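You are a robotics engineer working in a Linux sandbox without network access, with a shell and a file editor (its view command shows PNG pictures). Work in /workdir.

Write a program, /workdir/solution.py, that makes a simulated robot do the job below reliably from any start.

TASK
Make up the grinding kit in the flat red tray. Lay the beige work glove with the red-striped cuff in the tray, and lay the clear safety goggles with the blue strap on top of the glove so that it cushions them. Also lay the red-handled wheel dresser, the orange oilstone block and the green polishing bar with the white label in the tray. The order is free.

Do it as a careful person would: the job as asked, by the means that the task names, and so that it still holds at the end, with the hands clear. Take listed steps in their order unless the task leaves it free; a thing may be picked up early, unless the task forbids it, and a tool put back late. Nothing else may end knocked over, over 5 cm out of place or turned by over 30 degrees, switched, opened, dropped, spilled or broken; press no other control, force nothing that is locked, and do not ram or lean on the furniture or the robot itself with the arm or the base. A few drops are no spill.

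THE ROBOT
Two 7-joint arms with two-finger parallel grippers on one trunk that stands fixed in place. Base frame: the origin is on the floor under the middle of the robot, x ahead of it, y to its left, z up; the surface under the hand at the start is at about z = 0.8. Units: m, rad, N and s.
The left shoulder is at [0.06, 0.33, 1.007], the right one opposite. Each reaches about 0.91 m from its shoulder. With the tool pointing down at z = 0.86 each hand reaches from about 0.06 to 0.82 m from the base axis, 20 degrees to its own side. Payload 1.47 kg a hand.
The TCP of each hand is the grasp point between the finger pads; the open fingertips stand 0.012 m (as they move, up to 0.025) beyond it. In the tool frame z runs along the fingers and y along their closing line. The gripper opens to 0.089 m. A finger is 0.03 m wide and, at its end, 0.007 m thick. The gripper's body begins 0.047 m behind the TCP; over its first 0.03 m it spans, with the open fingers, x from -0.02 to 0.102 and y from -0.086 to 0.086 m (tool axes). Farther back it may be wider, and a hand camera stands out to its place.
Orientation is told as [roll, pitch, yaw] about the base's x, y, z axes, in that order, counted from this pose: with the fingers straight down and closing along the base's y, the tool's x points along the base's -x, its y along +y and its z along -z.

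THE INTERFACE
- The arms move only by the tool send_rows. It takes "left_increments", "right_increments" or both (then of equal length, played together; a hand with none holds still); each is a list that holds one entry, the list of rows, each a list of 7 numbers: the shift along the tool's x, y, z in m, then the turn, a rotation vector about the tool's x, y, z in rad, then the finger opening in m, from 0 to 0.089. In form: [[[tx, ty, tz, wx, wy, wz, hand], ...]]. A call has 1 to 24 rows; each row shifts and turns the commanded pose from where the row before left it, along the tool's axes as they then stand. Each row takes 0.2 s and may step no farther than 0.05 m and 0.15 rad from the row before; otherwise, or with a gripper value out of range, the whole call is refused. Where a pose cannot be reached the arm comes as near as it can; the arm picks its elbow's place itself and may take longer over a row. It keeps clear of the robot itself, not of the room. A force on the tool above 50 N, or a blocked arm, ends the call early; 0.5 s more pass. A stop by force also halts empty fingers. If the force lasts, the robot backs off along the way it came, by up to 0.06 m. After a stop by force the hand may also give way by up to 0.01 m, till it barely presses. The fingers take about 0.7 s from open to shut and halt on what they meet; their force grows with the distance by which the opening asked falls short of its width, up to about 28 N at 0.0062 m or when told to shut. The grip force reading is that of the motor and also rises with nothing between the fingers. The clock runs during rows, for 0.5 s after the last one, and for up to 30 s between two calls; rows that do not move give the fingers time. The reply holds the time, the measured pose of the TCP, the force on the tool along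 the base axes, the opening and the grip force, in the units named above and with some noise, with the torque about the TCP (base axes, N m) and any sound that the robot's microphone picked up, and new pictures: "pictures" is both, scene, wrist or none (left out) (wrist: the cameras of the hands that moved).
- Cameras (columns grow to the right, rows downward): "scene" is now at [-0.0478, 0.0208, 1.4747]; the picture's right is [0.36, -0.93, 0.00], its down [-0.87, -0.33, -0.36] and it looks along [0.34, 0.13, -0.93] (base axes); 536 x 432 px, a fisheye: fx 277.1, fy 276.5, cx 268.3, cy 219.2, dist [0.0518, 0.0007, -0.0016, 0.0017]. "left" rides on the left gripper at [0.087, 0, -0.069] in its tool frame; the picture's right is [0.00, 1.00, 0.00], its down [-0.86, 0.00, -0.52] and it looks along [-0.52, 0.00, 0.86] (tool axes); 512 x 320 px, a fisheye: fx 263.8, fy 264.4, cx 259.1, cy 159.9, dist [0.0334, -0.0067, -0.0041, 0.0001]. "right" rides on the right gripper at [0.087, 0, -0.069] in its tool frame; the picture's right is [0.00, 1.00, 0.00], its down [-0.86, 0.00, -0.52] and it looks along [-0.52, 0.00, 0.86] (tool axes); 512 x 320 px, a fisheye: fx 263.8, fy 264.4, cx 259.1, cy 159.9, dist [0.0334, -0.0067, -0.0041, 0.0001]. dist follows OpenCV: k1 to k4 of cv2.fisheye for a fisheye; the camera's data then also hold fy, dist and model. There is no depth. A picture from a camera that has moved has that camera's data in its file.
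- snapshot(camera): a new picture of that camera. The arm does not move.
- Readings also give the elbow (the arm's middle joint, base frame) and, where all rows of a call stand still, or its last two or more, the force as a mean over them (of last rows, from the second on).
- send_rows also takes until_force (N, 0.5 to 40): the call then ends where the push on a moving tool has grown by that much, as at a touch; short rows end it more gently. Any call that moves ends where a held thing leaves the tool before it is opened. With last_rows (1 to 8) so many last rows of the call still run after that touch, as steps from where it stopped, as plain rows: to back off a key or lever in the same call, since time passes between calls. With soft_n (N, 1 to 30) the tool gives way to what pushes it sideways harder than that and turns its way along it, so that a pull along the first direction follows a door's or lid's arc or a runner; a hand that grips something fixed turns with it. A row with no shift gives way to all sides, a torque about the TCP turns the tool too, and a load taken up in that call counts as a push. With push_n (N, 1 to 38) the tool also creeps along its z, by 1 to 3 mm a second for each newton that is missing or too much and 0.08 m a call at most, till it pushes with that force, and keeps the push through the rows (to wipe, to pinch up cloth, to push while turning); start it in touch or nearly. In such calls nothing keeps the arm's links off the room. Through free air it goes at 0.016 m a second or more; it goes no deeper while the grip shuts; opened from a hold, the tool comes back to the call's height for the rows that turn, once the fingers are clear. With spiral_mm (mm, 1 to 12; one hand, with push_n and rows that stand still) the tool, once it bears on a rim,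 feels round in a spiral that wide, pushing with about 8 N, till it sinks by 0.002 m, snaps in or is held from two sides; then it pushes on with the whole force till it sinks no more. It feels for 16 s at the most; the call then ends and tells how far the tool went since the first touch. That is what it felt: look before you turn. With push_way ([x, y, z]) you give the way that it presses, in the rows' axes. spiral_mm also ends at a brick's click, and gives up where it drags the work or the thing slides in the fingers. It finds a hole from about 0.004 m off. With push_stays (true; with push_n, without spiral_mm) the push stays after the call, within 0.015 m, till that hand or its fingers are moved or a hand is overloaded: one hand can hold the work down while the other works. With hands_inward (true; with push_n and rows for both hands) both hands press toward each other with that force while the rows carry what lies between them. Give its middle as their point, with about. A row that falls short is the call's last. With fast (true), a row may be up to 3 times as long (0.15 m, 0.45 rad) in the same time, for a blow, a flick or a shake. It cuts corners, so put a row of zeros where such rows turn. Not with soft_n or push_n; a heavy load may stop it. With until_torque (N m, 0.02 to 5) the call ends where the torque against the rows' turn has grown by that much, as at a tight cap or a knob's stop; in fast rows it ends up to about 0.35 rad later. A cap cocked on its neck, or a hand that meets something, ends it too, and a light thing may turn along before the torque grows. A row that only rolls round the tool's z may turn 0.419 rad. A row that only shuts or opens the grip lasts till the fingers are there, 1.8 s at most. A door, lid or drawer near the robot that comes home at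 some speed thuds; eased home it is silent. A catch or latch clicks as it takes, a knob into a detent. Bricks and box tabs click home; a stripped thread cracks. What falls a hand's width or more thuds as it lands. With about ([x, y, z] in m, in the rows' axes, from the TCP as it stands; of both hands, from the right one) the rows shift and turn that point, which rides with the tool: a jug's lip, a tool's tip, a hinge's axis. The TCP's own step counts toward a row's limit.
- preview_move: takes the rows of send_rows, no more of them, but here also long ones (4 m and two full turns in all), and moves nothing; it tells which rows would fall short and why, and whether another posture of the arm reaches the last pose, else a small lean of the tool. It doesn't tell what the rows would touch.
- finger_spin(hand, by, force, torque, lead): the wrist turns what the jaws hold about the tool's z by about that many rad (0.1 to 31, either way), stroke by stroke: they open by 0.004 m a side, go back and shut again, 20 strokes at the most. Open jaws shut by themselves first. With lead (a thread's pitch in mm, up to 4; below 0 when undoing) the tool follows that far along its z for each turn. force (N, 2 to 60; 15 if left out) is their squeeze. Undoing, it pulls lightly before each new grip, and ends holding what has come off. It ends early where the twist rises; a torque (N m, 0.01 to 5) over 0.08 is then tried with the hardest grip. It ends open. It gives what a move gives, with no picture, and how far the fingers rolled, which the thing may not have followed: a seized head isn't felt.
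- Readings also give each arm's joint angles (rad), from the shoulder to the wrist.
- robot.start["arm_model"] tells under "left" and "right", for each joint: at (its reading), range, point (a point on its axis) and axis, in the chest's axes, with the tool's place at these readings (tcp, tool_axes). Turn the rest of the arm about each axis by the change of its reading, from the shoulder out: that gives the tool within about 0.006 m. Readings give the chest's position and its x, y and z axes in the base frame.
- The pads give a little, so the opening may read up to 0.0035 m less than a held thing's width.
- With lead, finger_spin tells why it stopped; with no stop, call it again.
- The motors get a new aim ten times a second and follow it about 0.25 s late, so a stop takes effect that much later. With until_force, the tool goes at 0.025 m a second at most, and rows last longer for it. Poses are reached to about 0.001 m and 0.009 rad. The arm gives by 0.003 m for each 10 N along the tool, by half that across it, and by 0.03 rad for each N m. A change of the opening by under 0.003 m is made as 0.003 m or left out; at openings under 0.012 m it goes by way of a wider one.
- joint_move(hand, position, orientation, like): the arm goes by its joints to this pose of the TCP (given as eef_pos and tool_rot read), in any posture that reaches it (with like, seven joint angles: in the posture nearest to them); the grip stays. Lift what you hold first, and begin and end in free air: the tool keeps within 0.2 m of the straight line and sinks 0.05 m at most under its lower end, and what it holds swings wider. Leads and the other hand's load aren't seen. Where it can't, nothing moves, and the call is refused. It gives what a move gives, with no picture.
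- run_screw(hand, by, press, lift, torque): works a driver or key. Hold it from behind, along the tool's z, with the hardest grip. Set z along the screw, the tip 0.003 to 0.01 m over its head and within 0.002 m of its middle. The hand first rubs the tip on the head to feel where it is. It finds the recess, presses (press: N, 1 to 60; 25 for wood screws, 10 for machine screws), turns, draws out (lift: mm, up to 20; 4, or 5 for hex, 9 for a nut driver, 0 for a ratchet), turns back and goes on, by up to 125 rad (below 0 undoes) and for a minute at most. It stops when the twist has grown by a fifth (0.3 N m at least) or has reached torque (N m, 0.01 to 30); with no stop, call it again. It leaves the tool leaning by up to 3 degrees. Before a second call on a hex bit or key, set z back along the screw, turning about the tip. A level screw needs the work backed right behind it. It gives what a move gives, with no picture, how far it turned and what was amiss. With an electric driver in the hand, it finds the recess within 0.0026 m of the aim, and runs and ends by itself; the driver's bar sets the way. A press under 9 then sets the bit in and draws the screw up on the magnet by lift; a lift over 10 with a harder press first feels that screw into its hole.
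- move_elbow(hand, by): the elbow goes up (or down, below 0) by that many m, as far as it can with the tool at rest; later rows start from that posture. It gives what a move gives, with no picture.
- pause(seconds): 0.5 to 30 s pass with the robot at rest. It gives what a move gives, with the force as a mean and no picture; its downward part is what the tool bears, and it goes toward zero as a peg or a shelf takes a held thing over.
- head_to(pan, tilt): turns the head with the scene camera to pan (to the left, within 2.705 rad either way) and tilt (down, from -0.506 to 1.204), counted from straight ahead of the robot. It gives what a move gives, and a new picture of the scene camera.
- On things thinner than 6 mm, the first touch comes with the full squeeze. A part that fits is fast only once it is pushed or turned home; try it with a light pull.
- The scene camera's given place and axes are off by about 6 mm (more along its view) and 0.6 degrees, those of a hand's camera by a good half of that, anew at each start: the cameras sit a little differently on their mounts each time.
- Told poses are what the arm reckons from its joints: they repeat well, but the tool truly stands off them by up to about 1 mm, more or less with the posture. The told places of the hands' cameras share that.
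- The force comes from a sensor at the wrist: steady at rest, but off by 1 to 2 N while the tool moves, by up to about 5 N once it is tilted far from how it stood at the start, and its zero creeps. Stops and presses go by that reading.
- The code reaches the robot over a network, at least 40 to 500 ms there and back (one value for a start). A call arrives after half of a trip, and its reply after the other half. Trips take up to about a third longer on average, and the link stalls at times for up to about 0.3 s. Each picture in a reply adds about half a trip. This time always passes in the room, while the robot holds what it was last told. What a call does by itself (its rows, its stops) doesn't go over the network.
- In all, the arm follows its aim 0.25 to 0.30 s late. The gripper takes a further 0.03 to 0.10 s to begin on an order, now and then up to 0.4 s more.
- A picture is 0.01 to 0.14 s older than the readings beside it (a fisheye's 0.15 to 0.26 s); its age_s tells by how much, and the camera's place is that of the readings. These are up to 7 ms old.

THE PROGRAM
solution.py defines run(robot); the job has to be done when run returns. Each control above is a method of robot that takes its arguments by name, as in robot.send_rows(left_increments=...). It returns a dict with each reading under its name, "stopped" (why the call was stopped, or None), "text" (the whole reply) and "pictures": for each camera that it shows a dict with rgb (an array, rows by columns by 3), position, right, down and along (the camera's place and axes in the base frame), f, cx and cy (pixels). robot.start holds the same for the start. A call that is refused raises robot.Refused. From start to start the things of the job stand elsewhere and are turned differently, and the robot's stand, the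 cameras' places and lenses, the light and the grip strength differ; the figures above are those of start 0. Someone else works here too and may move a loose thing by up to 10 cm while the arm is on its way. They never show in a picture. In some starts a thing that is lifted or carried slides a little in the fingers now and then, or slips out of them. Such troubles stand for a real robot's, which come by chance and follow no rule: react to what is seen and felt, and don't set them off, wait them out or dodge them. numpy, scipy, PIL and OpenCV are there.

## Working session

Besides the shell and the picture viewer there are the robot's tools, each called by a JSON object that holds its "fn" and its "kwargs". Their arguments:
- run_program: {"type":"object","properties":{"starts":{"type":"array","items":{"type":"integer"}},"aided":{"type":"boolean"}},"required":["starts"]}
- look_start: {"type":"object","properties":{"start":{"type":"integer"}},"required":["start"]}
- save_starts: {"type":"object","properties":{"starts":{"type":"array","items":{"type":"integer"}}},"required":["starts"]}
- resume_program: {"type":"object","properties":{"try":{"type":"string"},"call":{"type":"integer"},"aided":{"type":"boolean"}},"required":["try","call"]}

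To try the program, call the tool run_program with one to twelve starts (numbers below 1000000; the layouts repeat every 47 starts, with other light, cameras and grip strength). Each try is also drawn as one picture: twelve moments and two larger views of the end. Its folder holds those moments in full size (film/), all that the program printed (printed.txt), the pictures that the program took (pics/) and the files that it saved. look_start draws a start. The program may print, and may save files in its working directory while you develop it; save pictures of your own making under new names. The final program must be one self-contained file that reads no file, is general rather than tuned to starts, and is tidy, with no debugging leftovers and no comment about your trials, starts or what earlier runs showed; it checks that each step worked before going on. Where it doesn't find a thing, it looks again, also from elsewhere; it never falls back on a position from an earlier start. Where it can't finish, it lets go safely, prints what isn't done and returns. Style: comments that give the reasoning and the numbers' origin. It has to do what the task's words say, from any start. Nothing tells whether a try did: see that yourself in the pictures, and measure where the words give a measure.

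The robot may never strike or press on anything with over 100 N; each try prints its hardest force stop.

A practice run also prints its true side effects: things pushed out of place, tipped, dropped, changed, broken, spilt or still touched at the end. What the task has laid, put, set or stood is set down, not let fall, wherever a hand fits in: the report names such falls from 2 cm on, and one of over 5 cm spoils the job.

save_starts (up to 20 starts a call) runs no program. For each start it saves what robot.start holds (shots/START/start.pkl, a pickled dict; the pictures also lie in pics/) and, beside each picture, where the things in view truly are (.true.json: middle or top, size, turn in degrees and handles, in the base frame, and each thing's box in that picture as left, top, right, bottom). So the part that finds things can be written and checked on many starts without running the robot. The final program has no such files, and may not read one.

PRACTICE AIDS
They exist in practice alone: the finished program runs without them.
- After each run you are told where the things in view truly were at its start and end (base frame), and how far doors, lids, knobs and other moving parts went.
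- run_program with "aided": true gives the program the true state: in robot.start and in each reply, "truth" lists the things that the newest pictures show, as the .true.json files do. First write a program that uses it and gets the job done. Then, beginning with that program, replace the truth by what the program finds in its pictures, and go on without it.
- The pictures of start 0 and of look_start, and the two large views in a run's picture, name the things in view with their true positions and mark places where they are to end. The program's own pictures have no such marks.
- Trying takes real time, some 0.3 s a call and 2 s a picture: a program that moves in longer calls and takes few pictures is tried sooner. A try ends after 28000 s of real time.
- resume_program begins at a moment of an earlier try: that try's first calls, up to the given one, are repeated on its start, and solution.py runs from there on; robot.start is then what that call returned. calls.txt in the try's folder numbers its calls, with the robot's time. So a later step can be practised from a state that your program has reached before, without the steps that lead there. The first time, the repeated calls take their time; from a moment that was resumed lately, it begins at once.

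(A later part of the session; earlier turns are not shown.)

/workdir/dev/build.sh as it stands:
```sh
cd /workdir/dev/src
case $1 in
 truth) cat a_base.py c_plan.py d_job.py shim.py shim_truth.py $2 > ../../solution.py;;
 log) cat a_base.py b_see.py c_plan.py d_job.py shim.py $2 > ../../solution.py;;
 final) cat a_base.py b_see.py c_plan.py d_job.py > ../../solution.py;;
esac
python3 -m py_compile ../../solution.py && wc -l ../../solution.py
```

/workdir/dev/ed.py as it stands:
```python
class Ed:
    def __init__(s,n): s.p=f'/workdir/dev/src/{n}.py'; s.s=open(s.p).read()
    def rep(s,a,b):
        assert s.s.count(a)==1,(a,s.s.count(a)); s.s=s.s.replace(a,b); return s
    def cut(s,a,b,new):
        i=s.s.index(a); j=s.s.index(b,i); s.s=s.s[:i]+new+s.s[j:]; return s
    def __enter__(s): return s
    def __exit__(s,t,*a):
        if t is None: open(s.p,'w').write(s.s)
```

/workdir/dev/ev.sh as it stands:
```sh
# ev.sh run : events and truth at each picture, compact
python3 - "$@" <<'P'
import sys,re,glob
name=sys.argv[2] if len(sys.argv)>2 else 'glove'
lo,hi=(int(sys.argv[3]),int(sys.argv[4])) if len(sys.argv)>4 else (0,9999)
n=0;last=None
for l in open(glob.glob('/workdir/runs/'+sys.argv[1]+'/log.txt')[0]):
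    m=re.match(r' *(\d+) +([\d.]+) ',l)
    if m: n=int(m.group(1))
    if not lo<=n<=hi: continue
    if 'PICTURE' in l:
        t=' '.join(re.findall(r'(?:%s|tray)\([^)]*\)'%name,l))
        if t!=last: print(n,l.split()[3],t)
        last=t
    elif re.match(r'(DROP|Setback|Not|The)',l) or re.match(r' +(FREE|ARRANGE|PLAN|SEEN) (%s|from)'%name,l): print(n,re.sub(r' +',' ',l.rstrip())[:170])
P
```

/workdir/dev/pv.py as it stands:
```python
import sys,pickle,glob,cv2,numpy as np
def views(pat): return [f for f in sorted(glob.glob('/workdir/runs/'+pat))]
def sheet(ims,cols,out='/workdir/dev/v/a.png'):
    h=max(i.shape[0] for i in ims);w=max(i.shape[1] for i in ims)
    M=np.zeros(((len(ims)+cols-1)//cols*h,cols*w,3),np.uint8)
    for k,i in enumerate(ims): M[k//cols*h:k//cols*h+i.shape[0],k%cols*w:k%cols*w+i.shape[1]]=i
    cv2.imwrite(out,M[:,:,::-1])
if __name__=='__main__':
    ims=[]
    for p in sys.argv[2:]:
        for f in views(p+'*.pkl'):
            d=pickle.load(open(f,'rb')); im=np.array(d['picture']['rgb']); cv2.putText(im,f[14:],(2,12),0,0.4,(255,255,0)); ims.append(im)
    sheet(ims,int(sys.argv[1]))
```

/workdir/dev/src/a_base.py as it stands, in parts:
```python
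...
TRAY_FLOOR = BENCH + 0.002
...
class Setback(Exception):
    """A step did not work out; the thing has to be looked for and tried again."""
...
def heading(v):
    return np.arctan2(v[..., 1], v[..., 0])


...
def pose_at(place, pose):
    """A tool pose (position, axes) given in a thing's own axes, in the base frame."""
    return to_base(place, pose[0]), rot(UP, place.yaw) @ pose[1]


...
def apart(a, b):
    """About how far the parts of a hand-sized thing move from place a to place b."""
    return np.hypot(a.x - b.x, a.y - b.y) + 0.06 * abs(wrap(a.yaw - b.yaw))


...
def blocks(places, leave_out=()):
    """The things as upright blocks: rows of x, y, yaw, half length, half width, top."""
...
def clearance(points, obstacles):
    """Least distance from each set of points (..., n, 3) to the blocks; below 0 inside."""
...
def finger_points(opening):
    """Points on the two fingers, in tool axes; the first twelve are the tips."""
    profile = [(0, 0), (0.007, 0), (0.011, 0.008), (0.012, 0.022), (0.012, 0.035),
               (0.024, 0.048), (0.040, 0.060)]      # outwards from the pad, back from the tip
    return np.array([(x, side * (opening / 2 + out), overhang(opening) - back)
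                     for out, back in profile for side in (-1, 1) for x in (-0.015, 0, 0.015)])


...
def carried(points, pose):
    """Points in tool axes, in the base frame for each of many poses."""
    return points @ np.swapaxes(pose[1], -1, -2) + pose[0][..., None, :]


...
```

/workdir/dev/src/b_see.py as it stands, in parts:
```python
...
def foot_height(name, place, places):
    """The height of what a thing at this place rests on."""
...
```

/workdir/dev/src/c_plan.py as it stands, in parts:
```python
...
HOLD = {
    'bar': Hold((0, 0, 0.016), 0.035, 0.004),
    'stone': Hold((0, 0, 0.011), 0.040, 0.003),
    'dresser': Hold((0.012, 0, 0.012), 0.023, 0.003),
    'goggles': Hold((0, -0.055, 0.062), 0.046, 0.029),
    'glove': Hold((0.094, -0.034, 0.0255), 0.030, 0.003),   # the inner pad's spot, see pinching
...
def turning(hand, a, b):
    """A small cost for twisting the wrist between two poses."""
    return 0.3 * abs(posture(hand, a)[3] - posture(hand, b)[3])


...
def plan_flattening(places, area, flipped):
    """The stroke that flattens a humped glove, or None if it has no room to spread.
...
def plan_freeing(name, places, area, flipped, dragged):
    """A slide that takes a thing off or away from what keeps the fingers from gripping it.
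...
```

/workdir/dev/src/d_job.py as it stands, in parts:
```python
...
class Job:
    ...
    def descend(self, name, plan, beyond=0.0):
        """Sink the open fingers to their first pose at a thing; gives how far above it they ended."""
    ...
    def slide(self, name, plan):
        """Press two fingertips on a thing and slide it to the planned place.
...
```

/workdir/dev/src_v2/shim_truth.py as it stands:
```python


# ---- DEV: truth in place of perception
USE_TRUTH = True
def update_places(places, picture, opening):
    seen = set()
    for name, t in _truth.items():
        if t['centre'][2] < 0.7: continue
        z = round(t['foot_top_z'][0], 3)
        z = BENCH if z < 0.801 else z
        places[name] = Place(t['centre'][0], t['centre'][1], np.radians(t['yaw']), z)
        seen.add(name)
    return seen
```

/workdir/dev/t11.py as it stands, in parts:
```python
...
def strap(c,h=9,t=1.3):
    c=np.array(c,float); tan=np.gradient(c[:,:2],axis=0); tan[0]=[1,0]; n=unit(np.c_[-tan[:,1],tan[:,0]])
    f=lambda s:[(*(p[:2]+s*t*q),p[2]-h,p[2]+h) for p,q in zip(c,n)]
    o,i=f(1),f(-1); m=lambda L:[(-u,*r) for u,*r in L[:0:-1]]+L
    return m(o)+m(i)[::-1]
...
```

```bash
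cd /workdir; bash dev/ev.sh 039_start10 stone 100 480 | grep -vE "PLAN" | cut -c1-150 | head -60
```

```text
104 left tray(0.612 -0.069 176 z0.800-0.825 t0) stone(0.810 -0.323 170 z0.800-0.820 t0)
109  SEEN stone 0.808 -0.323 169 z0.800 shown 1.00 match 1.02 doubt 4 moved 6
117 DROP stone [ 0.74 -0.205 0.876] ([0.749, -0.202, 0.813], 177.0, 0, [0.803, 0.823])
117 Setback: .
122 right tray(0.612 -0.069 176 z0.800-0.825 t0) stone(0.749 -0.202 177 z0.803-0.823 t0)
122  SEEN stone 0.747 -0.203 -3 z0.802 shown 1.00 match 1.02 doubt 3 moved 11
125  FREE stone [ 0.747 -0.204 -0.052 0.802] ('right', np.float64(6.6), array([ 0.717, -0.17 , -0.052, 0.802]), array([-0.02 , 0.008, 0.046])) (1.9s)
132 right tray(0.612 -0.069 176 z0.800-0.825 t0) stone(0.722 -0.171 177 z0.803-0.823 t0)
146 right tray(0.612 -0.069 176 z0.800-0.825 t0) stone(0.532 -0.156 176 z0.803-0.823 t0)
149  SEEN stone 0.528 -0.158 -5 z0.802 shown 0.36 match 0.95 doubt 7 moved 7
157 DROP dresser [ 0.665 -0.2 0.874] ([0.677, -0.201, 0.815], 174.0, 0, [0.803, 0.827])
157 Setback: .
265 right tray(0.618 -0.029 179 z0.800-0.825 t0) stone(0.545 -0.107 -178 z0.803-0.823 t0)
265  SEEN stone 0.544 -0.105 2 z0.802 shown 1.00 match 1.00 doubt 6 moved 60
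297 right tray(0.617 0.009 -177 z0.800-0.825 t0) stone(0.548 -0.056 -178 z0.803-0.823 t0)
297  SEEN stone 0.548 -0.055 2 z0.802 shown 1.00 match 1.00 doubt 6 moved 53
329 right tray(0.609 0.047 -174 z0.800-0.825 t0) stone(0.535 0.033 155 z0.803-0.823 t0)
329  SEEN stone 0.535 0.034 -25 z0.802 shown 1.00 match 1.00 doubt 6 moved 119
356 Setback: the fingers did not close on the stone
361 left tray(0.609 0.047 -174 z0.800-0.825 t0) stone(0.535 0.032 155 z0.803-0.823 t0)
361  FREE stone [ 0.535 0.034 -0.434 0.828] ('left', np.float64(9.2), array([ 0.532, -0.04 , -0.034, 0.802]), array([-0.04 , -0.008, 0.046])) (1.7s)
372 right tray(0.609 0.047 -174 z0.800-0.825 t0) stone(0.531 -0.031 -172 z0.803-0.823 t0)
372  SEEN stone 0.529 -0.032 8 z0.802 shown 1.00 match 1.02 doubt 4 moved 19
385 right tray(0.609 0.047 -174 z0.800-0.825 t0) stone(0.525 -0.044 -173 z0.803-0.823 t0)
388  SEEN stone 0.544 -0.042 7 z0.802 shown 0.71 match 0.79 doubt 6 moved 20
401 right tray(0.592 0.086 -172 z0.800-0.825 t0) stone(0.512 -0.007 -171 z0.803-0.823 t0)
401  SEEN stone 0.512 -0.006 9 z0.802 shown 1.00 match 1.02 doubt 6 moved 50
404  SEEN stone 0.506 -0.007 9 z0.802 shown 0.62 match 1.02 doubt 6 moved 6
420  SEEN stone 0.512 -0.005 9 z0.802 shown 0.64 match 1.02 doubt 5 moved 7
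438  SEEN stone 0.543 -0.003 10 z0.802 shown 0.68 match 0.70 doubt 7 moved 31
451 right tray(0.569 0.123 -170 z0.800-0.825 t0) stone(0.492 0.027 -169 z0.803-0.823 t0)
451  SEEN stone 0.492 0.028 11 z0.802 shown 1.00 match 1.00 doubt 6 moved 61
469 left tray(0.522 0.156 -167 z0.800-0.825 t0) stone(0.449 0.057 -167 z0.803-0.823 t0)
469  SEEN stone 0.450 0.058 13 z0.802 shown 1.00 match 1.02 doubt 7 moved 52
```

```bash
cd /workdir; bash dev/ev.sh 039_start10 dresser 155 345 | cut -c1-190 | head -40; grep -nE "^ *(16[2-9]|17[0-9]) " runs/039_start10/log.txt | cut -c1-170
```

```text
157 DROP dresser [ 0.665 -0.2 0.874] ([0.677, -0.201, 0.815], 174.0, 0, [0.803, 0.827])
157 Setback: .
159  PLAN dresser NONE [ 0.665 -0.2 0. 0.8 ]
162 right tray(0.612 -0.069 176 z0.800-0.825 t0) dresser(0.677 -0.201 174 z0.803-0.827 t0)
162  SEEN dresser 0.676 -0.202 174 z0.802 shown 1.00 match 0.97 doubt 4 moved 194
162  PLAN dresser NONE [ 0.676 -0.202 3.033 0.802]
165  FREE dresser [ 0.677 -0.202 3.032 0.802] ('left', np.float64(5.4), array([ 0.698, -0.162, 3.032, 0.802]), array([ 0.008, -0.019, 0.053])) (1.6s)
173  PLAN dresser [ 0.698 -0.162 3.032 0.802] right cost 1.3 open 0.041 pick [0. 0. 3.14] hold [0. 0. 3.14] at [0.012 0. 0.029] spot [-0.096 0.09 0. ] target 0.696 -0.168 176
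180 right tray(0.612 -0.069 176 z0.800-0.825 t0) dresser(0.679 -0.203 174 z0.799-0.831 t14)
180  SEEN dresser 0.680 -0.203 174 z0.802 shown 1.00 match 0.95 doubt 4 moved 45
180  PLAN dresser NONE [ 0.68 -0.203 3.037 0.802]
183  FREE dresser [ 0.679 -0.204 3.04 0.802] ('left', np.float64(5.5), array([ 0.7 , -0.164, 3.04 , 0.802]), array([ 0.008, -0.019, 0.053])) (1.7s)
191  PLAN dresser [ 0.7 -0.164 3.04 0.802] right cost 1.1 open 0.053 pick [0. 0. 3.14] hold [0. 0. 3.14] at [0.012 0. 0.029] spot [-0.096 0.09 0. ] target 0.696 -0.169 176 (0
198 right tray(0.612 -0.069 176 z0.800-0.825 t0) dresser(0.679 -0.204 174 z0.799-0.831 t15)
198  SEEN dresser 0.680 -0.203 174 z0.802 shown 1.00 match 0.97 doubt 4 moved 45
198  PLAN dresser NONE [ 0.68 -0.203 3.03 0.802]
201  FREE dresser [ 0.679 -0.204 3.034 0.802] ('left', np.float64(5.5), array([ 0.701, -0.164, 3.034, 0.802]), array([ 0.028, -0.019, 0.053])) (1.6s)
209  PLAN dresser [ 0.701 -0.164 3.034 0.802] right cost 1.0 open 0.053 pick [0. 0. 3.14] hold [0. 0. 3.14] at [0.012 0. 0.029] spot [-0.096 0.09 0. ] target 0.696 -0.168 176
216 right tray(0.612 -0.069 176 z0.800-0.825 t0) dresser(0.679 -0.204 174 z0.799-0.831 t14)
216  SEEN dresser 0.680 -0.203 173 z0.802 shown 1.00 match 0.96 doubt 4 moved 45
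216  PLAN dresser NONE [ 0.68 -0.203 3.027 0.802]
219  FREE dresser [ 0.68 -0.204 3.03 0.802] ('left', np.float64(5.5), array([ 0.702, -0.165, 3.03 , 0.802]), array([ 0.028, -0.019, 0.053])) (1.6s)
227  PLAN dresser [ 0.702 -0.165 3.03 0.802] right cost 0.9 open 0.053 pick [0. 0. 3.14] hold [0. 0. 3.14] at [0.012 0. 0.029] spot [-0.096 0.09 0. ] target 0.697 -0.168 176 
234 right tray(0.612 -0.069 176 z0.800-0.825 t0) dresser(0.680 -0.204 174 z0.799-0.831 t15)
234  SEEN dresser 0.681 -0.204 173 z0.802 shown 1.00 match 0.96 doubt 4 moved 45
234  PLAN dresser NONE [ 0.681 -0.204 3.025 0.802]
237  FREE dresser [ 0.68 -0.204 3.029 0.802] ('left', np.float64(5.6), array([ 0.702, -0.165, 3.029, 0.802]), array([ 0.028, -0.019, 0.053])) (1.5s)
245  PLAN dresser [ 0.702 -0.165 3.029 0.802] right cost 0.9 open 0.053 pick [0. 0. 3.14] hold [0. 0. 3.14] at [0.012 0. 0.029] spot [-0.096 0.09 0. ] target 0.697 -0.168 176
252 right tray(0.612 -0.069 176 z0.800-0.825 t0) dresser(0.680 -0.204 173 z0.799-0.831 t14)
252  SEEN dresser 0.681 -0.204 173 z0.802 shown 1.00 match 0.97 doubt 4 moved 45
252  PLAN dresser [ 0.681 -0.204 3.017 0.825] right cost 2.0 open 0.063 pick [0.15 0.09 3.34] hold [0.15 0.04 3.14] at [ 0.015 -0.001 0.031] spot [-0.096 0.09 0. ] target 0.6
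265 right tray(0.618 -0.029 179 z0.800-0.825 t0) dresser(0.700 -0.161 177 z0.803-0.826 t0)
265  SEEN dresser 0.700 -0.160 176 z0.802 shown 1.00 match 1.01 doubt 5 moved 8
268  SEEN dresser 0.707 -0.160 177 z0.802 shown 0.79 match 0.88 doubt 8 moved 8
281  PLAN dresser [ 0.7 -0.16 3.076 0.825] right cost 1.7 open 0.063 pick [0.15 0. 3.34] hold [0.15 0. 3.14] at [ 0.015 -0. 0.031] spot [-0.096 0.09 0. ] target 0.712 -0.119 
284  PLAN dresser [ 0.7 -0.161 3.079 0.825] right cost 1.9 open 0.063 pick [0.15 0.09 3.34] hold [0.15 0.04 3.14] at [ 0.015 -0.001 0.031] spot [-0.096 0.09 0. ] target 0.709
297 right tray(0.617 0.009 -177 z0.800-0.825 t0) dresser(0.712 -0.118 180 z0.803-0.826 t0)
297  SEEN dresser 0.712 -0.117 180 z0.802 shown 1.00 match 1.02 doubt 5 moved 7
300  SEEN dresser 0.721 -0.117 180 z0.802 shown 0.80 match 0.87 doubt 8 moved 9
313  PLAN dresser [ 0.712 -0.117 3.134 0.825] right cost 1.7 open 0.063 pick [0.15 0. 3.34] hold [0.15 0. 3.14] at [ 0.015 -0. 0.031] spot [-0.096 0.09 0. ] target 0.717 -0.0
221:162  381.9 PICTURE right view<inspect<approach glove(0.661 -0.028 175 z0.803-0.829 t0) tray(0.612 -0.069 176 z0.800-0.825 t0) goggles(0.818 0.453 -119 z0.799-0.876 t1
224:163  385.0 r reach<travel<view            n3   p [0.6451, -0.2081, 0.9569] r [0.0, 0.37, -2.94] F [0.2, 0.0, 0.0] w 0.0889 q [-0.5, 0.3, 0.7, 2.0, -0.3, 0.6, 0.2] 
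225:165  386.3 PICTURE right view<inspect<free glove(0.661 -0.028 175 z0.803-0.829 t0) tray(0.612 -0.069 176 z0.800-0.825 t0) goggles(0.818 0.453 -119 z0.799-0.876 t1) dr
227:166  395.0 r reach<travel<park            n24  p [0.1918, -0.6052, 1.1158] r [0.0, 0.02, 2.0] F [0.0, 0.1, 0.0] w 0.0889 q [-1.1, -0.6, -0.0, 2.1, -0.0, 1.6, 0.0] 
228:167  396.2 r reach<travel<park            n2   p [0.1724, -0.6229, 1.1228] r [0.0, 0.0, 1.94] F [0.4, 0.2, -0.1] w 0.0889 q [-1.1, -0.5, -0.1, 2.1, -0.0, 1.6, 0.0] 
229:168  397.3 r park<slide<free              n0   p [0.1699, -0.6197, 1.1204] r [0.0, 0.0, 1.94] F [0.2, 0.0, -0.1] w 0.0889 q [-1.2, -0.5, -0.0, 2.1, -0.0, 1.6, 0.0] 
230:169  403.8 l reach<travel<slide           n24  p [0.6504, -0.1487, 0.9086] r [0.0, 0.57, 1.96] F [-1.0, 0.6, 0.0] w 0.0148 q [0.0, 1.0, 0.9, 1.3, -0.6, 0.7, -0.3] 
231:170  405.2 l reach<travel<slide           n2   p [0.6717, -0.1816, 0.8991] r [0.0, 0.6, 1.86] F [-0.8, 0.6, -0.7] w 0.0148 q [0.2, 1.2, 0.9, 1.0, -0.6, 0.8, -0.5] 
232:171  408.6 l lower<slide<free             n11 u3.0 p [0.6708, -0.1824, 0.8496] r [0.0, 0.6, 1.86] F [-1.0, 0.9, -0.3] w 0.0148 q [0.2, 1.2, 0.9, 1.0, -0.6, 0.7, -0.5]
233:172  411.9 l press_along<slide<free       n12 p6 p [0.6924, -0.1452, 0.8321] r [0.0, 0.6, 1.85] F [-2.0, -1.2, 2.1] w 0.0143 q [0.1, 1.3, 0.9, 1.0, -0.6, 0.7, -0.6] 
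234:173  413.3 l reach<rise<slide             n3   p [0.693, -0.1438, 0.8747] r [-0.01, 0.6, 1.85] F [-1.1, 0.5, -1.1] w 0.0148 q [0.1, 1.2, 0.9, 1.0, -0.6, 0.8, -0.6] 
236:174  419.8 l reach<travel<park            n24  p [0.1901, 0.5865, 1.1129] r [-0.0, 0.03, -2.03] F [0.4, -0.6, -0.1] w 0.0889 q [-1.2, -0.7, 0.0, 2.2, 0.0, 1.6, -0.0] 
237:175  421.1 l reach<travel<park            n2   p [0.1676, 0.618, 1.1235] r [-0.0, 0.0, -1.93] F [0.2, -0.7, -0.3] w 0.0889 q [-1.2, -0.6, -0.0, 2.1, -0.0, 1.6, 0.0] 
238:176  422.2 l park<view<inspect            n0   p [0.1699, 0.6199, 1.1201] r [-0.0, 0.0, -1.93] F [0.1, -0.7, 0.0] w 0.0889 q [-1.2, -0.5, -0.0, 2.1, -0.0, 1.6, 0.0] 
239:177  427.8 r reach<travel<view            n24  p [0.6465, -0.1889, 0.9646] r [0.0, 0.35, -2.95] F [0.1, -0.4, 0.1] w 0.0889 q [-0.6, 0.3, 0.9, 1.9, -0.4, 0.7, 0.3] 
240:178  429.0 r reach<travel<view            n2   p [0.6671, -0.1707, 0.9577] r [0.0, 0.37, -2.88] F [0.1, -0.6, 0.0] w 0.0889 q [-0.5, 0.4, 0.8, 1.8, -0.5, 0.7, 0.3] 
```

```bash
cd /workdir; bash dev/ev.sh 039_start12 stone 115 175 | grep -v "PLAN.*cost" | cut -c1-190 | head -14; echo; bash dev/ev.sh 039_start6 stone 120 215 | grep -v "PLAN.*cost" | cut -c1-190 | head -30; echo;  bash dev/ev.sh 039_start5 goggles 200 290 | cut -c1-190 | head -40
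```

```text
116 right tray(0.621 -0.088 171 z0.800-0.825 t0) stone(0.540 -0.248 -9 z0.800-0.841 t40)
116  SEEN stone 0.537 -0.246 -9 z0.800 shown 1.00 match 0.91 doubt 4 moved 46
116  PLAN stone NONE [ 0.537 -0.246 -0.163 0.8 ]
119  FREE stone [ 0.536 -0.246 -0.162 0.8 ] ('right', np.float64(4.3), array([ 0.529, -0.291, -0.162, 0.8 ]), array([-0. , -0.022, 0.05 ])) (1.9s)
126  SEEN stone 0.537 -0.246 -9 z0.800 shown 1.00 match 0.92 doubt 4 moved 46
126  PLAN stone NONE [ 0.537 -0.246 -0.163 0.8 ]
129  FREE stone [ 0.536 -0.246 -0.162 0.8 ] ('right', np.float64(4.2), array([ 0.529, -0.291, -0.162, 0.8 ]), array([-0. , -0.022, 0.05 ])) (1.8s)
136  SEEN stone 0.537 -0.246 -9 z0.800 shown 1.00 match 0.91 doubt 4 moved 46
136  PLAN stone NONE [ 0.537 -0.246 -0.163 0.8 ]
139  FREE stone [ 0.537 -0.246 -0.162 0.8 ] ('right', np.float64(4.3), array([ 0.529, -0.291, -0.162, 0.8 ]), array([-0. , -0.022, 0.05 ])) (1.5s)
146 right tray(0.621 -0.087 171 z0.800-0.825 t0) stone(0.540 -0.248 -9 z0.800-0.841 t40)
146  SEEN stone 0.537 -0.246 -9 z0.800 shown 1.00 match 0.90 doubt 4 moved 45
146  PLAN stone NONE [ 0.537 -0.246 -0.161 0.8 ]
149  FREE stone [ 0.536 -0.246 -0.162 0.8 ] ('right', np.float64(4.2), array([ 0.529, -0.291, -0.162, 0.8 ]), array([-0. , -0.022, 0.05 ])) (2.3s)

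123 left tray(0.516 -0.146 2 z0.800-0.825 t0) stone(0.693 -0.150 -93 z0.803-0.843 t90)
129  SEEN stone 0.727 -0.159 89 z0.800 shown 1.00 match 1.00 doubt 17 moved -1
133  SEEN stone 0.701 -0.151 87 z0.802 shown 1.00 match 0.47 doubt 5 moved 29
133  PLAN stone NONE [ 0.701 -0.151 1.514 0.802]
146  SEEN stone 0.727 -0.160 90 z0.800 shown 1.00 match 1.00 doubt 17 moved -1
150  SEEN stone 0.682 -0.149 86 z0.802 shown 1.00 match 0.44 doubt 5 moved 50
150  FREE stone [ 0.682 -0.149 1.501 0.802] ('left', np.float64(2.8), array([ 0.659, -0.169, 1.501, 0.802]), array([0.005, 0.013, 0.05 ])) (3.0s)
165 right tray(0.516 -0.146 2 z0.800-0.825 t0) stone(0.694 -0.151 -93 z0.803-0.843 t90)
165  SEEN stone 0.685 -0.149 87 z0.802 shown 1.00 match 0.42 doubt 5 moved 33
176 Setback: the fingers did not close on the stone
182 right tray(0.516 -0.146 2 z0.800-0.825 t0) stone(0.685 -0.149 -116 z0.803-0.843 t90)
188  SEEN stone 0.720 -0.157 65 z0.800 shown 1.00 match 1.00 doubt 16 moved -1
198  SEEN stone 0.720 -0.157 65 z0.800 shown 1.00 match 1.00 doubt 16 moved -1
202  SEEN stone 0.675 -0.144 64 z0.802 shown 1.00 match 0.43 doubt 5 moved 48
202  FREE stone [ 0.675 -0.144 1.115 0.802] ('left', np.float64(4.6), array([ 0.664, -0.154, 1.515, 0.802]), array([0.005, 0.013, 0.05 ])) (1.6s)

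200 left tray(0.688 -0.100 -88 z0.800-0.825 t0) goggles(0.760 0.123 -166 z0.796-0.904 t12)
200  SEEN goggles 0.765 0.115 -169 z0.800 shown 1.00 match 0.52 doubt 4 moved 14
200  PLAN goggles [ 0.765 0.115 -2.956 0.828] left cost 0.6 open 0.076 pick [0.45 0. 3.14] hold [0.45 0. 3.14] at [-0.002 -0.055 0.057] spot [-0. 0. 1.571] target 0.735 -0.05
206  PLAN goggles [ 0.765 0.113 -2.965 0.828] left cost 0.6 open 0.076 pick [0.45 0. 3.14] hold [0.45 0. 3.14] at [-0.002 -0.055 0.057] spot [-0. 0. 1.571] target 0.735 -0.05
212 Setback: the fingers did not close on the goggles
216 left tray(0.688 -0.100 -88 z0.800-0.825 t0) goggles(0.757 0.114 -173 z0.796-0.904 t12)
216  SEEN goggles 0.760 0.104 -175 z0.802 shown 1.00 match 0.55 doubt 4 moved 15
216  FREE goggles [ 0.76 0.104 -3.049 0.828] None (0.0s)
216 Setback: there is no way to grip or to slide the goggles
216  PLAN goggles [ 0.76 0.104 -3.049 0.828] left cost 0.7 open 0.076 pick [0.45 0. 3.14] hold [0.45 0. 3.14] at [-0.002 -0.055 0.057] spot [-0. 0. 1.571] target 0.735 -0.054
219  PLAN goggles [ 0.761 0.106 -3.053 0.828] left cost 0.7 open 0.076 pick [0.45 0. 3.14] hold [0.45 0. 3.14] at [-0.002 -0.055 0.057] spot [-0. 0. 1.571] target 0.735 -0.05
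225  PLAN goggles [ 0.761 0.105 -3.052 0.828] left cost 0.7 open 0.076 pick [0.45 0. 3.14] hold [0.45 0. 3.14] at [-0.002 -0.055 0.057] spot [-0. 0. 1.571] target 0.735 -0.05
231 Setback: the goggles slipped out of the fingers
233  PLAN goggles [0.757 0.16 0. 0.8 ] left cost 2.6 open 0.076 pick [0.45 0.15 0. ] hold [0.45 0.08 0. ] at [ 0.001 -0.055 0.059] spot [ 0.005 -0.002 4.189] target 0.737 -0.
236 left tray(0.688 -0.101 -88 z0.800-0.825 t0) goggles(0.744 0.131 -174 z0.789-0.969 t67)
259 Setback: cannot find the goggles
280 Setback: cannot find the goggles
```

```bash
cd /workdir; awk '/^20[6-9] |^21[0-2] |^22[5-9] |^23[0-2] /{p=1} p&&/HELD|^2[0-3][0-9] /{print} /^213 |^233 /{p=0}' runs/039_start5/log.txt | cut -c1-175 | head -40; python3 dev/pv.py 2 039_start5/view_206 039_start5/view_209 039_start5/view_236 039_start12/view_119; ls runs/039_start5/view_2[0-3]*
```

```text
206  415.9 PICTURE left view<inspect<approach glove(0.726 -0.046 91 z0.803-0.829 t0) tray(0.688 -0.100 -88 z0.800-0.825 t0) goggles(0.760 0.123 -166 z0.796-0.904 t12) dresser(
207  419.2 l reach<travel<approach        n6   p [0.7578, 0.1671, 0.9495] r [0.0, 0.45, -2.96] F [-0.6, 0.3, 0.3] w 0.0756 q [-0.0, 0.6, 0.4, 1.4, -0.6, 0.8, 0.8] 
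209  420.3 PICTURE left approach<put<attempt glove(0.726 -0.046 91 z0.803-0.829 t0) tray(0.688 -0.100 -88 z0.800-0.825 t0) goggles(0.760 0.123 -166 z0.796-0.904 t12) dresser(0
210  424.2 l lower<descend<move_thing     n19 u3.0 p [0.7578, 0.1675, 0.8902] r [0.0, 0.45, -2.96] F [-0.5, 0.1, 0.4] w 0.0756 q [-0.0, 0.7, 0.4, 1.5, -0.7, 0.7, 0.9] STOP sto
211  425.0 l reach<move_thing<put         n1   p [0.7575, 0.1679, 0.8992] r [0.0, 0.45, -2.96] F [-0.5, 0.0, 0.1] w 0.0756 q [-0.0, 0.7, 0.4, 1.5, -0.6, 0.7, 0.8] 
212  426.5 l set_fingers<grip<move_thing  n1   p [0.7588, 0.1651, 0.9064] r [0.0, 0.46, -2.96] F [-0.5, -0.7, 7.2] w 0.0000 q [-0.0, 0.7, 0.4, 1.5, -0.6, 0.7, 0.8] 
      HELD goggles [-31  46  43] yaw -171.0 tilt 17 [0.794, 0.914]
213  427.9 l set_fingers<let_go<attempt   n1   p [0.7587, 0.1649, 0.9066] r [0.0, 0.46, -2.96] F [-0.3, 0.1, 0.5] w 0.0140 q [-0.0, 0.7, 0.4, 1.5, -0.6, 0.7, 0.8] 
225  442.6 PICTURE left view<inspect<approach glove(0.726 -0.046 91 z0.803-0.829 t0) tray(0.688 -0.100 -88 z0.800-0.825 t0) goggles(0.757 0.114 -173 z0.796-0.904 t12) dresser(
226  445.9 l reach<travel<approach        n6   p [0.758, 0.16, 0.9495] r [-0.01, 0.45, -3.05] F [-0.3, 0.0, 0.3] w 0.0759 q [-0.0, 0.6, 0.4, 1.4, -0.6, 0.8, 0.7] 
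228  447.0 PICTURE left approach<put<attempt glove(0.726 -0.046 91 z0.803-0.829 t0) tray(0.688 -0.100 -88 z0.800-0.825 t0) goggles(0.757 0.114 -173 z0.796-0.904 t12) dresser(0
229  451.8 l lower<descend<move_thing     n19 u3.0 p [0.757, 0.1602, 0.8586] r [0.0, 0.45, -3.05] F [-0.2, 0.3, 0.4] w 0.0759 q [0.0, 0.7, 0.3, 1.5, -0.7, 0.6, 0.8] 
230  453.6 l set_fingers<grip<move_thing  n1   p [0.7591, 0.163, 0.8656] r [0.01, 0.46, -3.05] F [-2.6, 4.0, 8.0] w 0.0616 q [-0.0, 0.7, 0.3, 1.5, -0.6, 0.6, 0.8] 
      HELD goggles [  2  47 -13] yaw -175.0 tilt 52 [0.788, 0.97]
231  455.0 l haul<move_thing<put          n5   p [0.7569, 0.1603, 0.8935] r [0.0, 0.44, -3.05] F [-0.4, -0.1, 0.5] w 0.0000 q [-0.0, 0.7, 0.4, 1.5, -0.6, 0.7, 0.7] STOP stoppe
      HELD goggles [-21  26   6] yaw -173.0 tilt 68 [0.789, 0.97]
232  456.1 l set_fingers<let_go<attempt   n1   p [0.7569, 0.1601, 0.8934] r [0.0, 0.44, -3.05] F [-0.1, 0.0, 0.3] w 0.0140 q [-0.0, 0.7, 0.4, 1.5, -0.6, 0.7, 0.7] 
233  457.1 l let_go<attempt               n1   p [0.7565, 0.1602, 0.9101] r [0.0, 0.44, -3.05] F [0.1, 0.4, 0.2] w 0.0140 q [-0.0, 0.7, 0.4, 1.5, -0.6, 0.7, 0.7] 
runs/039_start5/view_200_left.pkl
runs/039_start5/view_203_left.pkl
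runs/039_start5/view_206_left.pkl
runs/039_start5/view_209_left.pkl
runs/039_start5/view_216_left.pkl
runs/039_start5/view_219_left.pkl
runs/039_start5/view_222_left.pkl
runs/039_start5/view_225_left.pkl
runs/039_start5/view_228_left.pkl
runs/039_start5/view_236_left.pkl
```

View /workdir/dev/v/a.png

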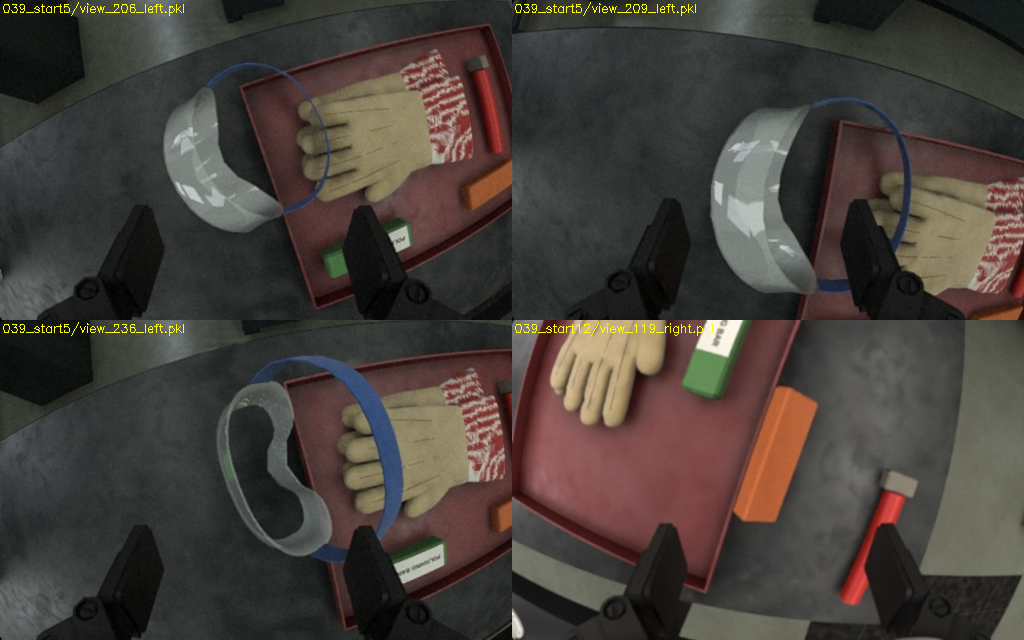

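```bash
cd /workdir/dev; python3 - <<'E'
from ed import Ed
with Ed('a_base') as e:
    e.rep('''    """A step did not work out; the thing has to be looked for and tried again."""
''','''    """A step did not work out; the thing has to be looked for and tried again."""


class DeadEnd(Setback):
    """A setback that trying again will seldom mend."""
''')
with Ed('c_plan') as e:
    e.cut("# How fingertips slide a thing","# pick: the tool's pose",'''# How fingertips slide a thing: their opening, the height at which they press, the u and v
# of the spots to try, best first, and how far from its middle each tip may stand.  Set
# wide apart they can turn the glove.  They sit astride the dresser's round handle, and
# tow the goggles from inside the strap.
Press = namedtuple('Press', 'opening top us vs limits')
ALONG = (0, -0.02, 0.02, -0.04, 0.04)
PRESS = {
    'glove': Press(0.07, 0.026, (-0.015, -0.045, 0.015, -0.08, 0.05), (0, -0.035, 0.035),
                   (0.112, 0.066)),
    'goggles': Press(0.015, 0.0, (0,), (0.048,), (0.03, 0.06)),
    'bar': Press(0.015, 0.030, ALONG, (0, -0.008, 0.008), (0.052, 0.018)),
    'stone': Press(0.015, 0.020, ALONG, (0, -0.008, 0.008), (0.052, 0.018)),
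    'dresser': Press(0.015, 0.020, ALONG, (0,), (0.052, 0.018)),
}

''')
    e.rep('''    for skew, slack in itertools.product(skews, (0.03, 0.018)):
''','''    # One that lies across something is tilted, and its place less sure: the jaws open wider.
    slacks = (0.043 if places[name].z > TRAY_FLOOR + 0.005 else 0.03, 0.018)
    for skew, slack in itertools.product(skews, slacks):
''')
    e.rep('''        swept = np.vstack([finger_points(w)[:12] for w in np.linspace(hold.width, opening, 4)])
''','')
    e.rep("(clearance(carried(swept, poses), obstacles) < 0.002)","(clearance(carried(shutting(name, opening), poses), obstacles) < 0.002)")
    e.rep('''def best_picks(''','''def shutting(name, opening):
    """Points that the fingertips pass as they shut on a thing, in tool axes."""
    return np.vstack([finger_points(w)[:12] for w in np.linspace(HOLD[name].width, opening, 4)])


def best_picks(''')
    e.rep('''              + 3 * pitches ** 2 + 0.5 * np.cos(towards) ** 2)
''','''              + 3 * pitches ** 2
              + (20 * np.sin(towards) ** 2 if name == 'dresser' else 0.5 * np.cos(towards) ** 2))
''')
    e.rep('''                 + turning(hand, start, end) + choice + 1.5 * (hand == 'right'))  # the left is at hand
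''','''                 + turning(hand, start, end) + choice
                 + 1.5 * (name == 'glove' and hand == 'right'))     # the left one has just laid it
''')
    e.rep('''def plan_freeing(name, places, area, flipped, dragged):
    """A slide that takes a thing off or away from what keeps the fingers from gripping it.

    dragged: how far such slides have taken the tray along.  It is not to go on that way.
    """
''','''def plan_freeing(name, places, area, flipped, dragged, vain):
    """A slide that takes a thing off or away from what keeps the fingers from gripping it.

    dragged: how far such slides have taken the tray along.  It is not to go on that way.
    vain: the headings of slides that left the thing where it is.  Others are tried first.
    """
''')
    e.rep("    flattening = humped and plan_flattening(places, area, flipped)\n","    flattening = humped and len(vain) < 3 and plan_flattening(places, area, flipped)\n")
    e.rep('''             + 20 * ways + 2 * abs(turns))
''','''             + 20 * ways + 2 * abs(turns)
             + 4 * sum(np.cos(angles - angle) > 0.7 for angle in vain))
''')
with Ed('d_job') as e:
    e.rep("ATTEMPTS = 12       # for each thing; getting a fallen glove flat again can take five","ATTEMPTS = 24       # for each thing: one fall can take six; a dead end counts as six")
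    e.rep("        self.dragged = np.zeros(2) ","        self.slides = []        # each slide so far: from which place, and its heading\n        self.dragged = np.zeros(2) ")
    e.rep("raise Setback(f'cannot find the {name}')","raise DeadEnd(f'cannot find the {name}')")
    e.rep("raise Setback(f'cannot make out the {name} from close by')","raise DeadEnd(f'cannot make out the {name} from close by')")
    e.cut("        plan = plan_freeing(","    def arrange_glove",'''        place = self.places[name]
        vain = [angle for start, angle in self.slides if apart(start, place) < 0.012]
        plan = plan_freeing(name, self.places, self.area, self.flipped, self.dragged, vain)
        if plan is None:
            raise DeadEnd(f'there is no way to grip or to slide the {name}')
        self.slides.append((place, heading(np.subtract(plan.spot, place))))
        self.laid.discard(name)
        self.slide(name, plan)

''')
    e.rep('''        # A thing that lies across another is somewhere between that one's top and the ground:
        # the fingers sink as far as they can, and leave room for their tips' swing.
        spare = place.z - foot_height(name, place, self.places)
''','''        # A thing that lies across another is somewhere between that one's top and the ground:
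        # the fingers sink as far as they can without getting the other between them too,
        # and leave room for their tips' swing.
        jaws = carried(shutting(name, plan.opening), pose_at(place._replace(z=0), plan.pick))
        tops = [block[-1] for block in blocks(self.places, [name]) if clearance(jaws, [block]) < 0]
        spare = max(place.z - max([foot_height(name, place, self.places), *tops]), 0)
''')
    e.rep('''            print(f'Setback: {setback}')
''','''            print(f'Setback: {setback}')
            if self.current and isinstance(setback, DeadEnd):
                self.attempts[self.current] += 5
''')
E
grep -n "shutting" src/*.py | cut -c1-140; bash build.sh log ../x16.py
```

```text
src/c_plan.py:63:def shutting(name, opening):
src/c_plan.py:92:                 + NEVER * (clearance(carried(shutting(name, opening), poses), obstacles) < 0.002)
src/d_job.py:358:        jaws = carried(shutting(name, plan.opening), pose_at(place._replace(z=0), plan.pick))
1688 ../../solution.py
```

```bash
cd /workdir/dev; python3 - <<'E'
from ed import Ed
with Ed('d_job') as e:
    e.cut("        tops = [block[-1] for block","        higher = self.descend(",'''        levels = [block[-1] + 0.003 - HOLD[name].floor for block in blocks(self.places, [name])
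                  if clearance(jaws, [block]) < 0.002]
        spare = max(place.z - max([foot_height(name, place, self.places), *levels]), 0)
''')
E
bash build.sh log
```

```text
1665 ../../solution.py
```

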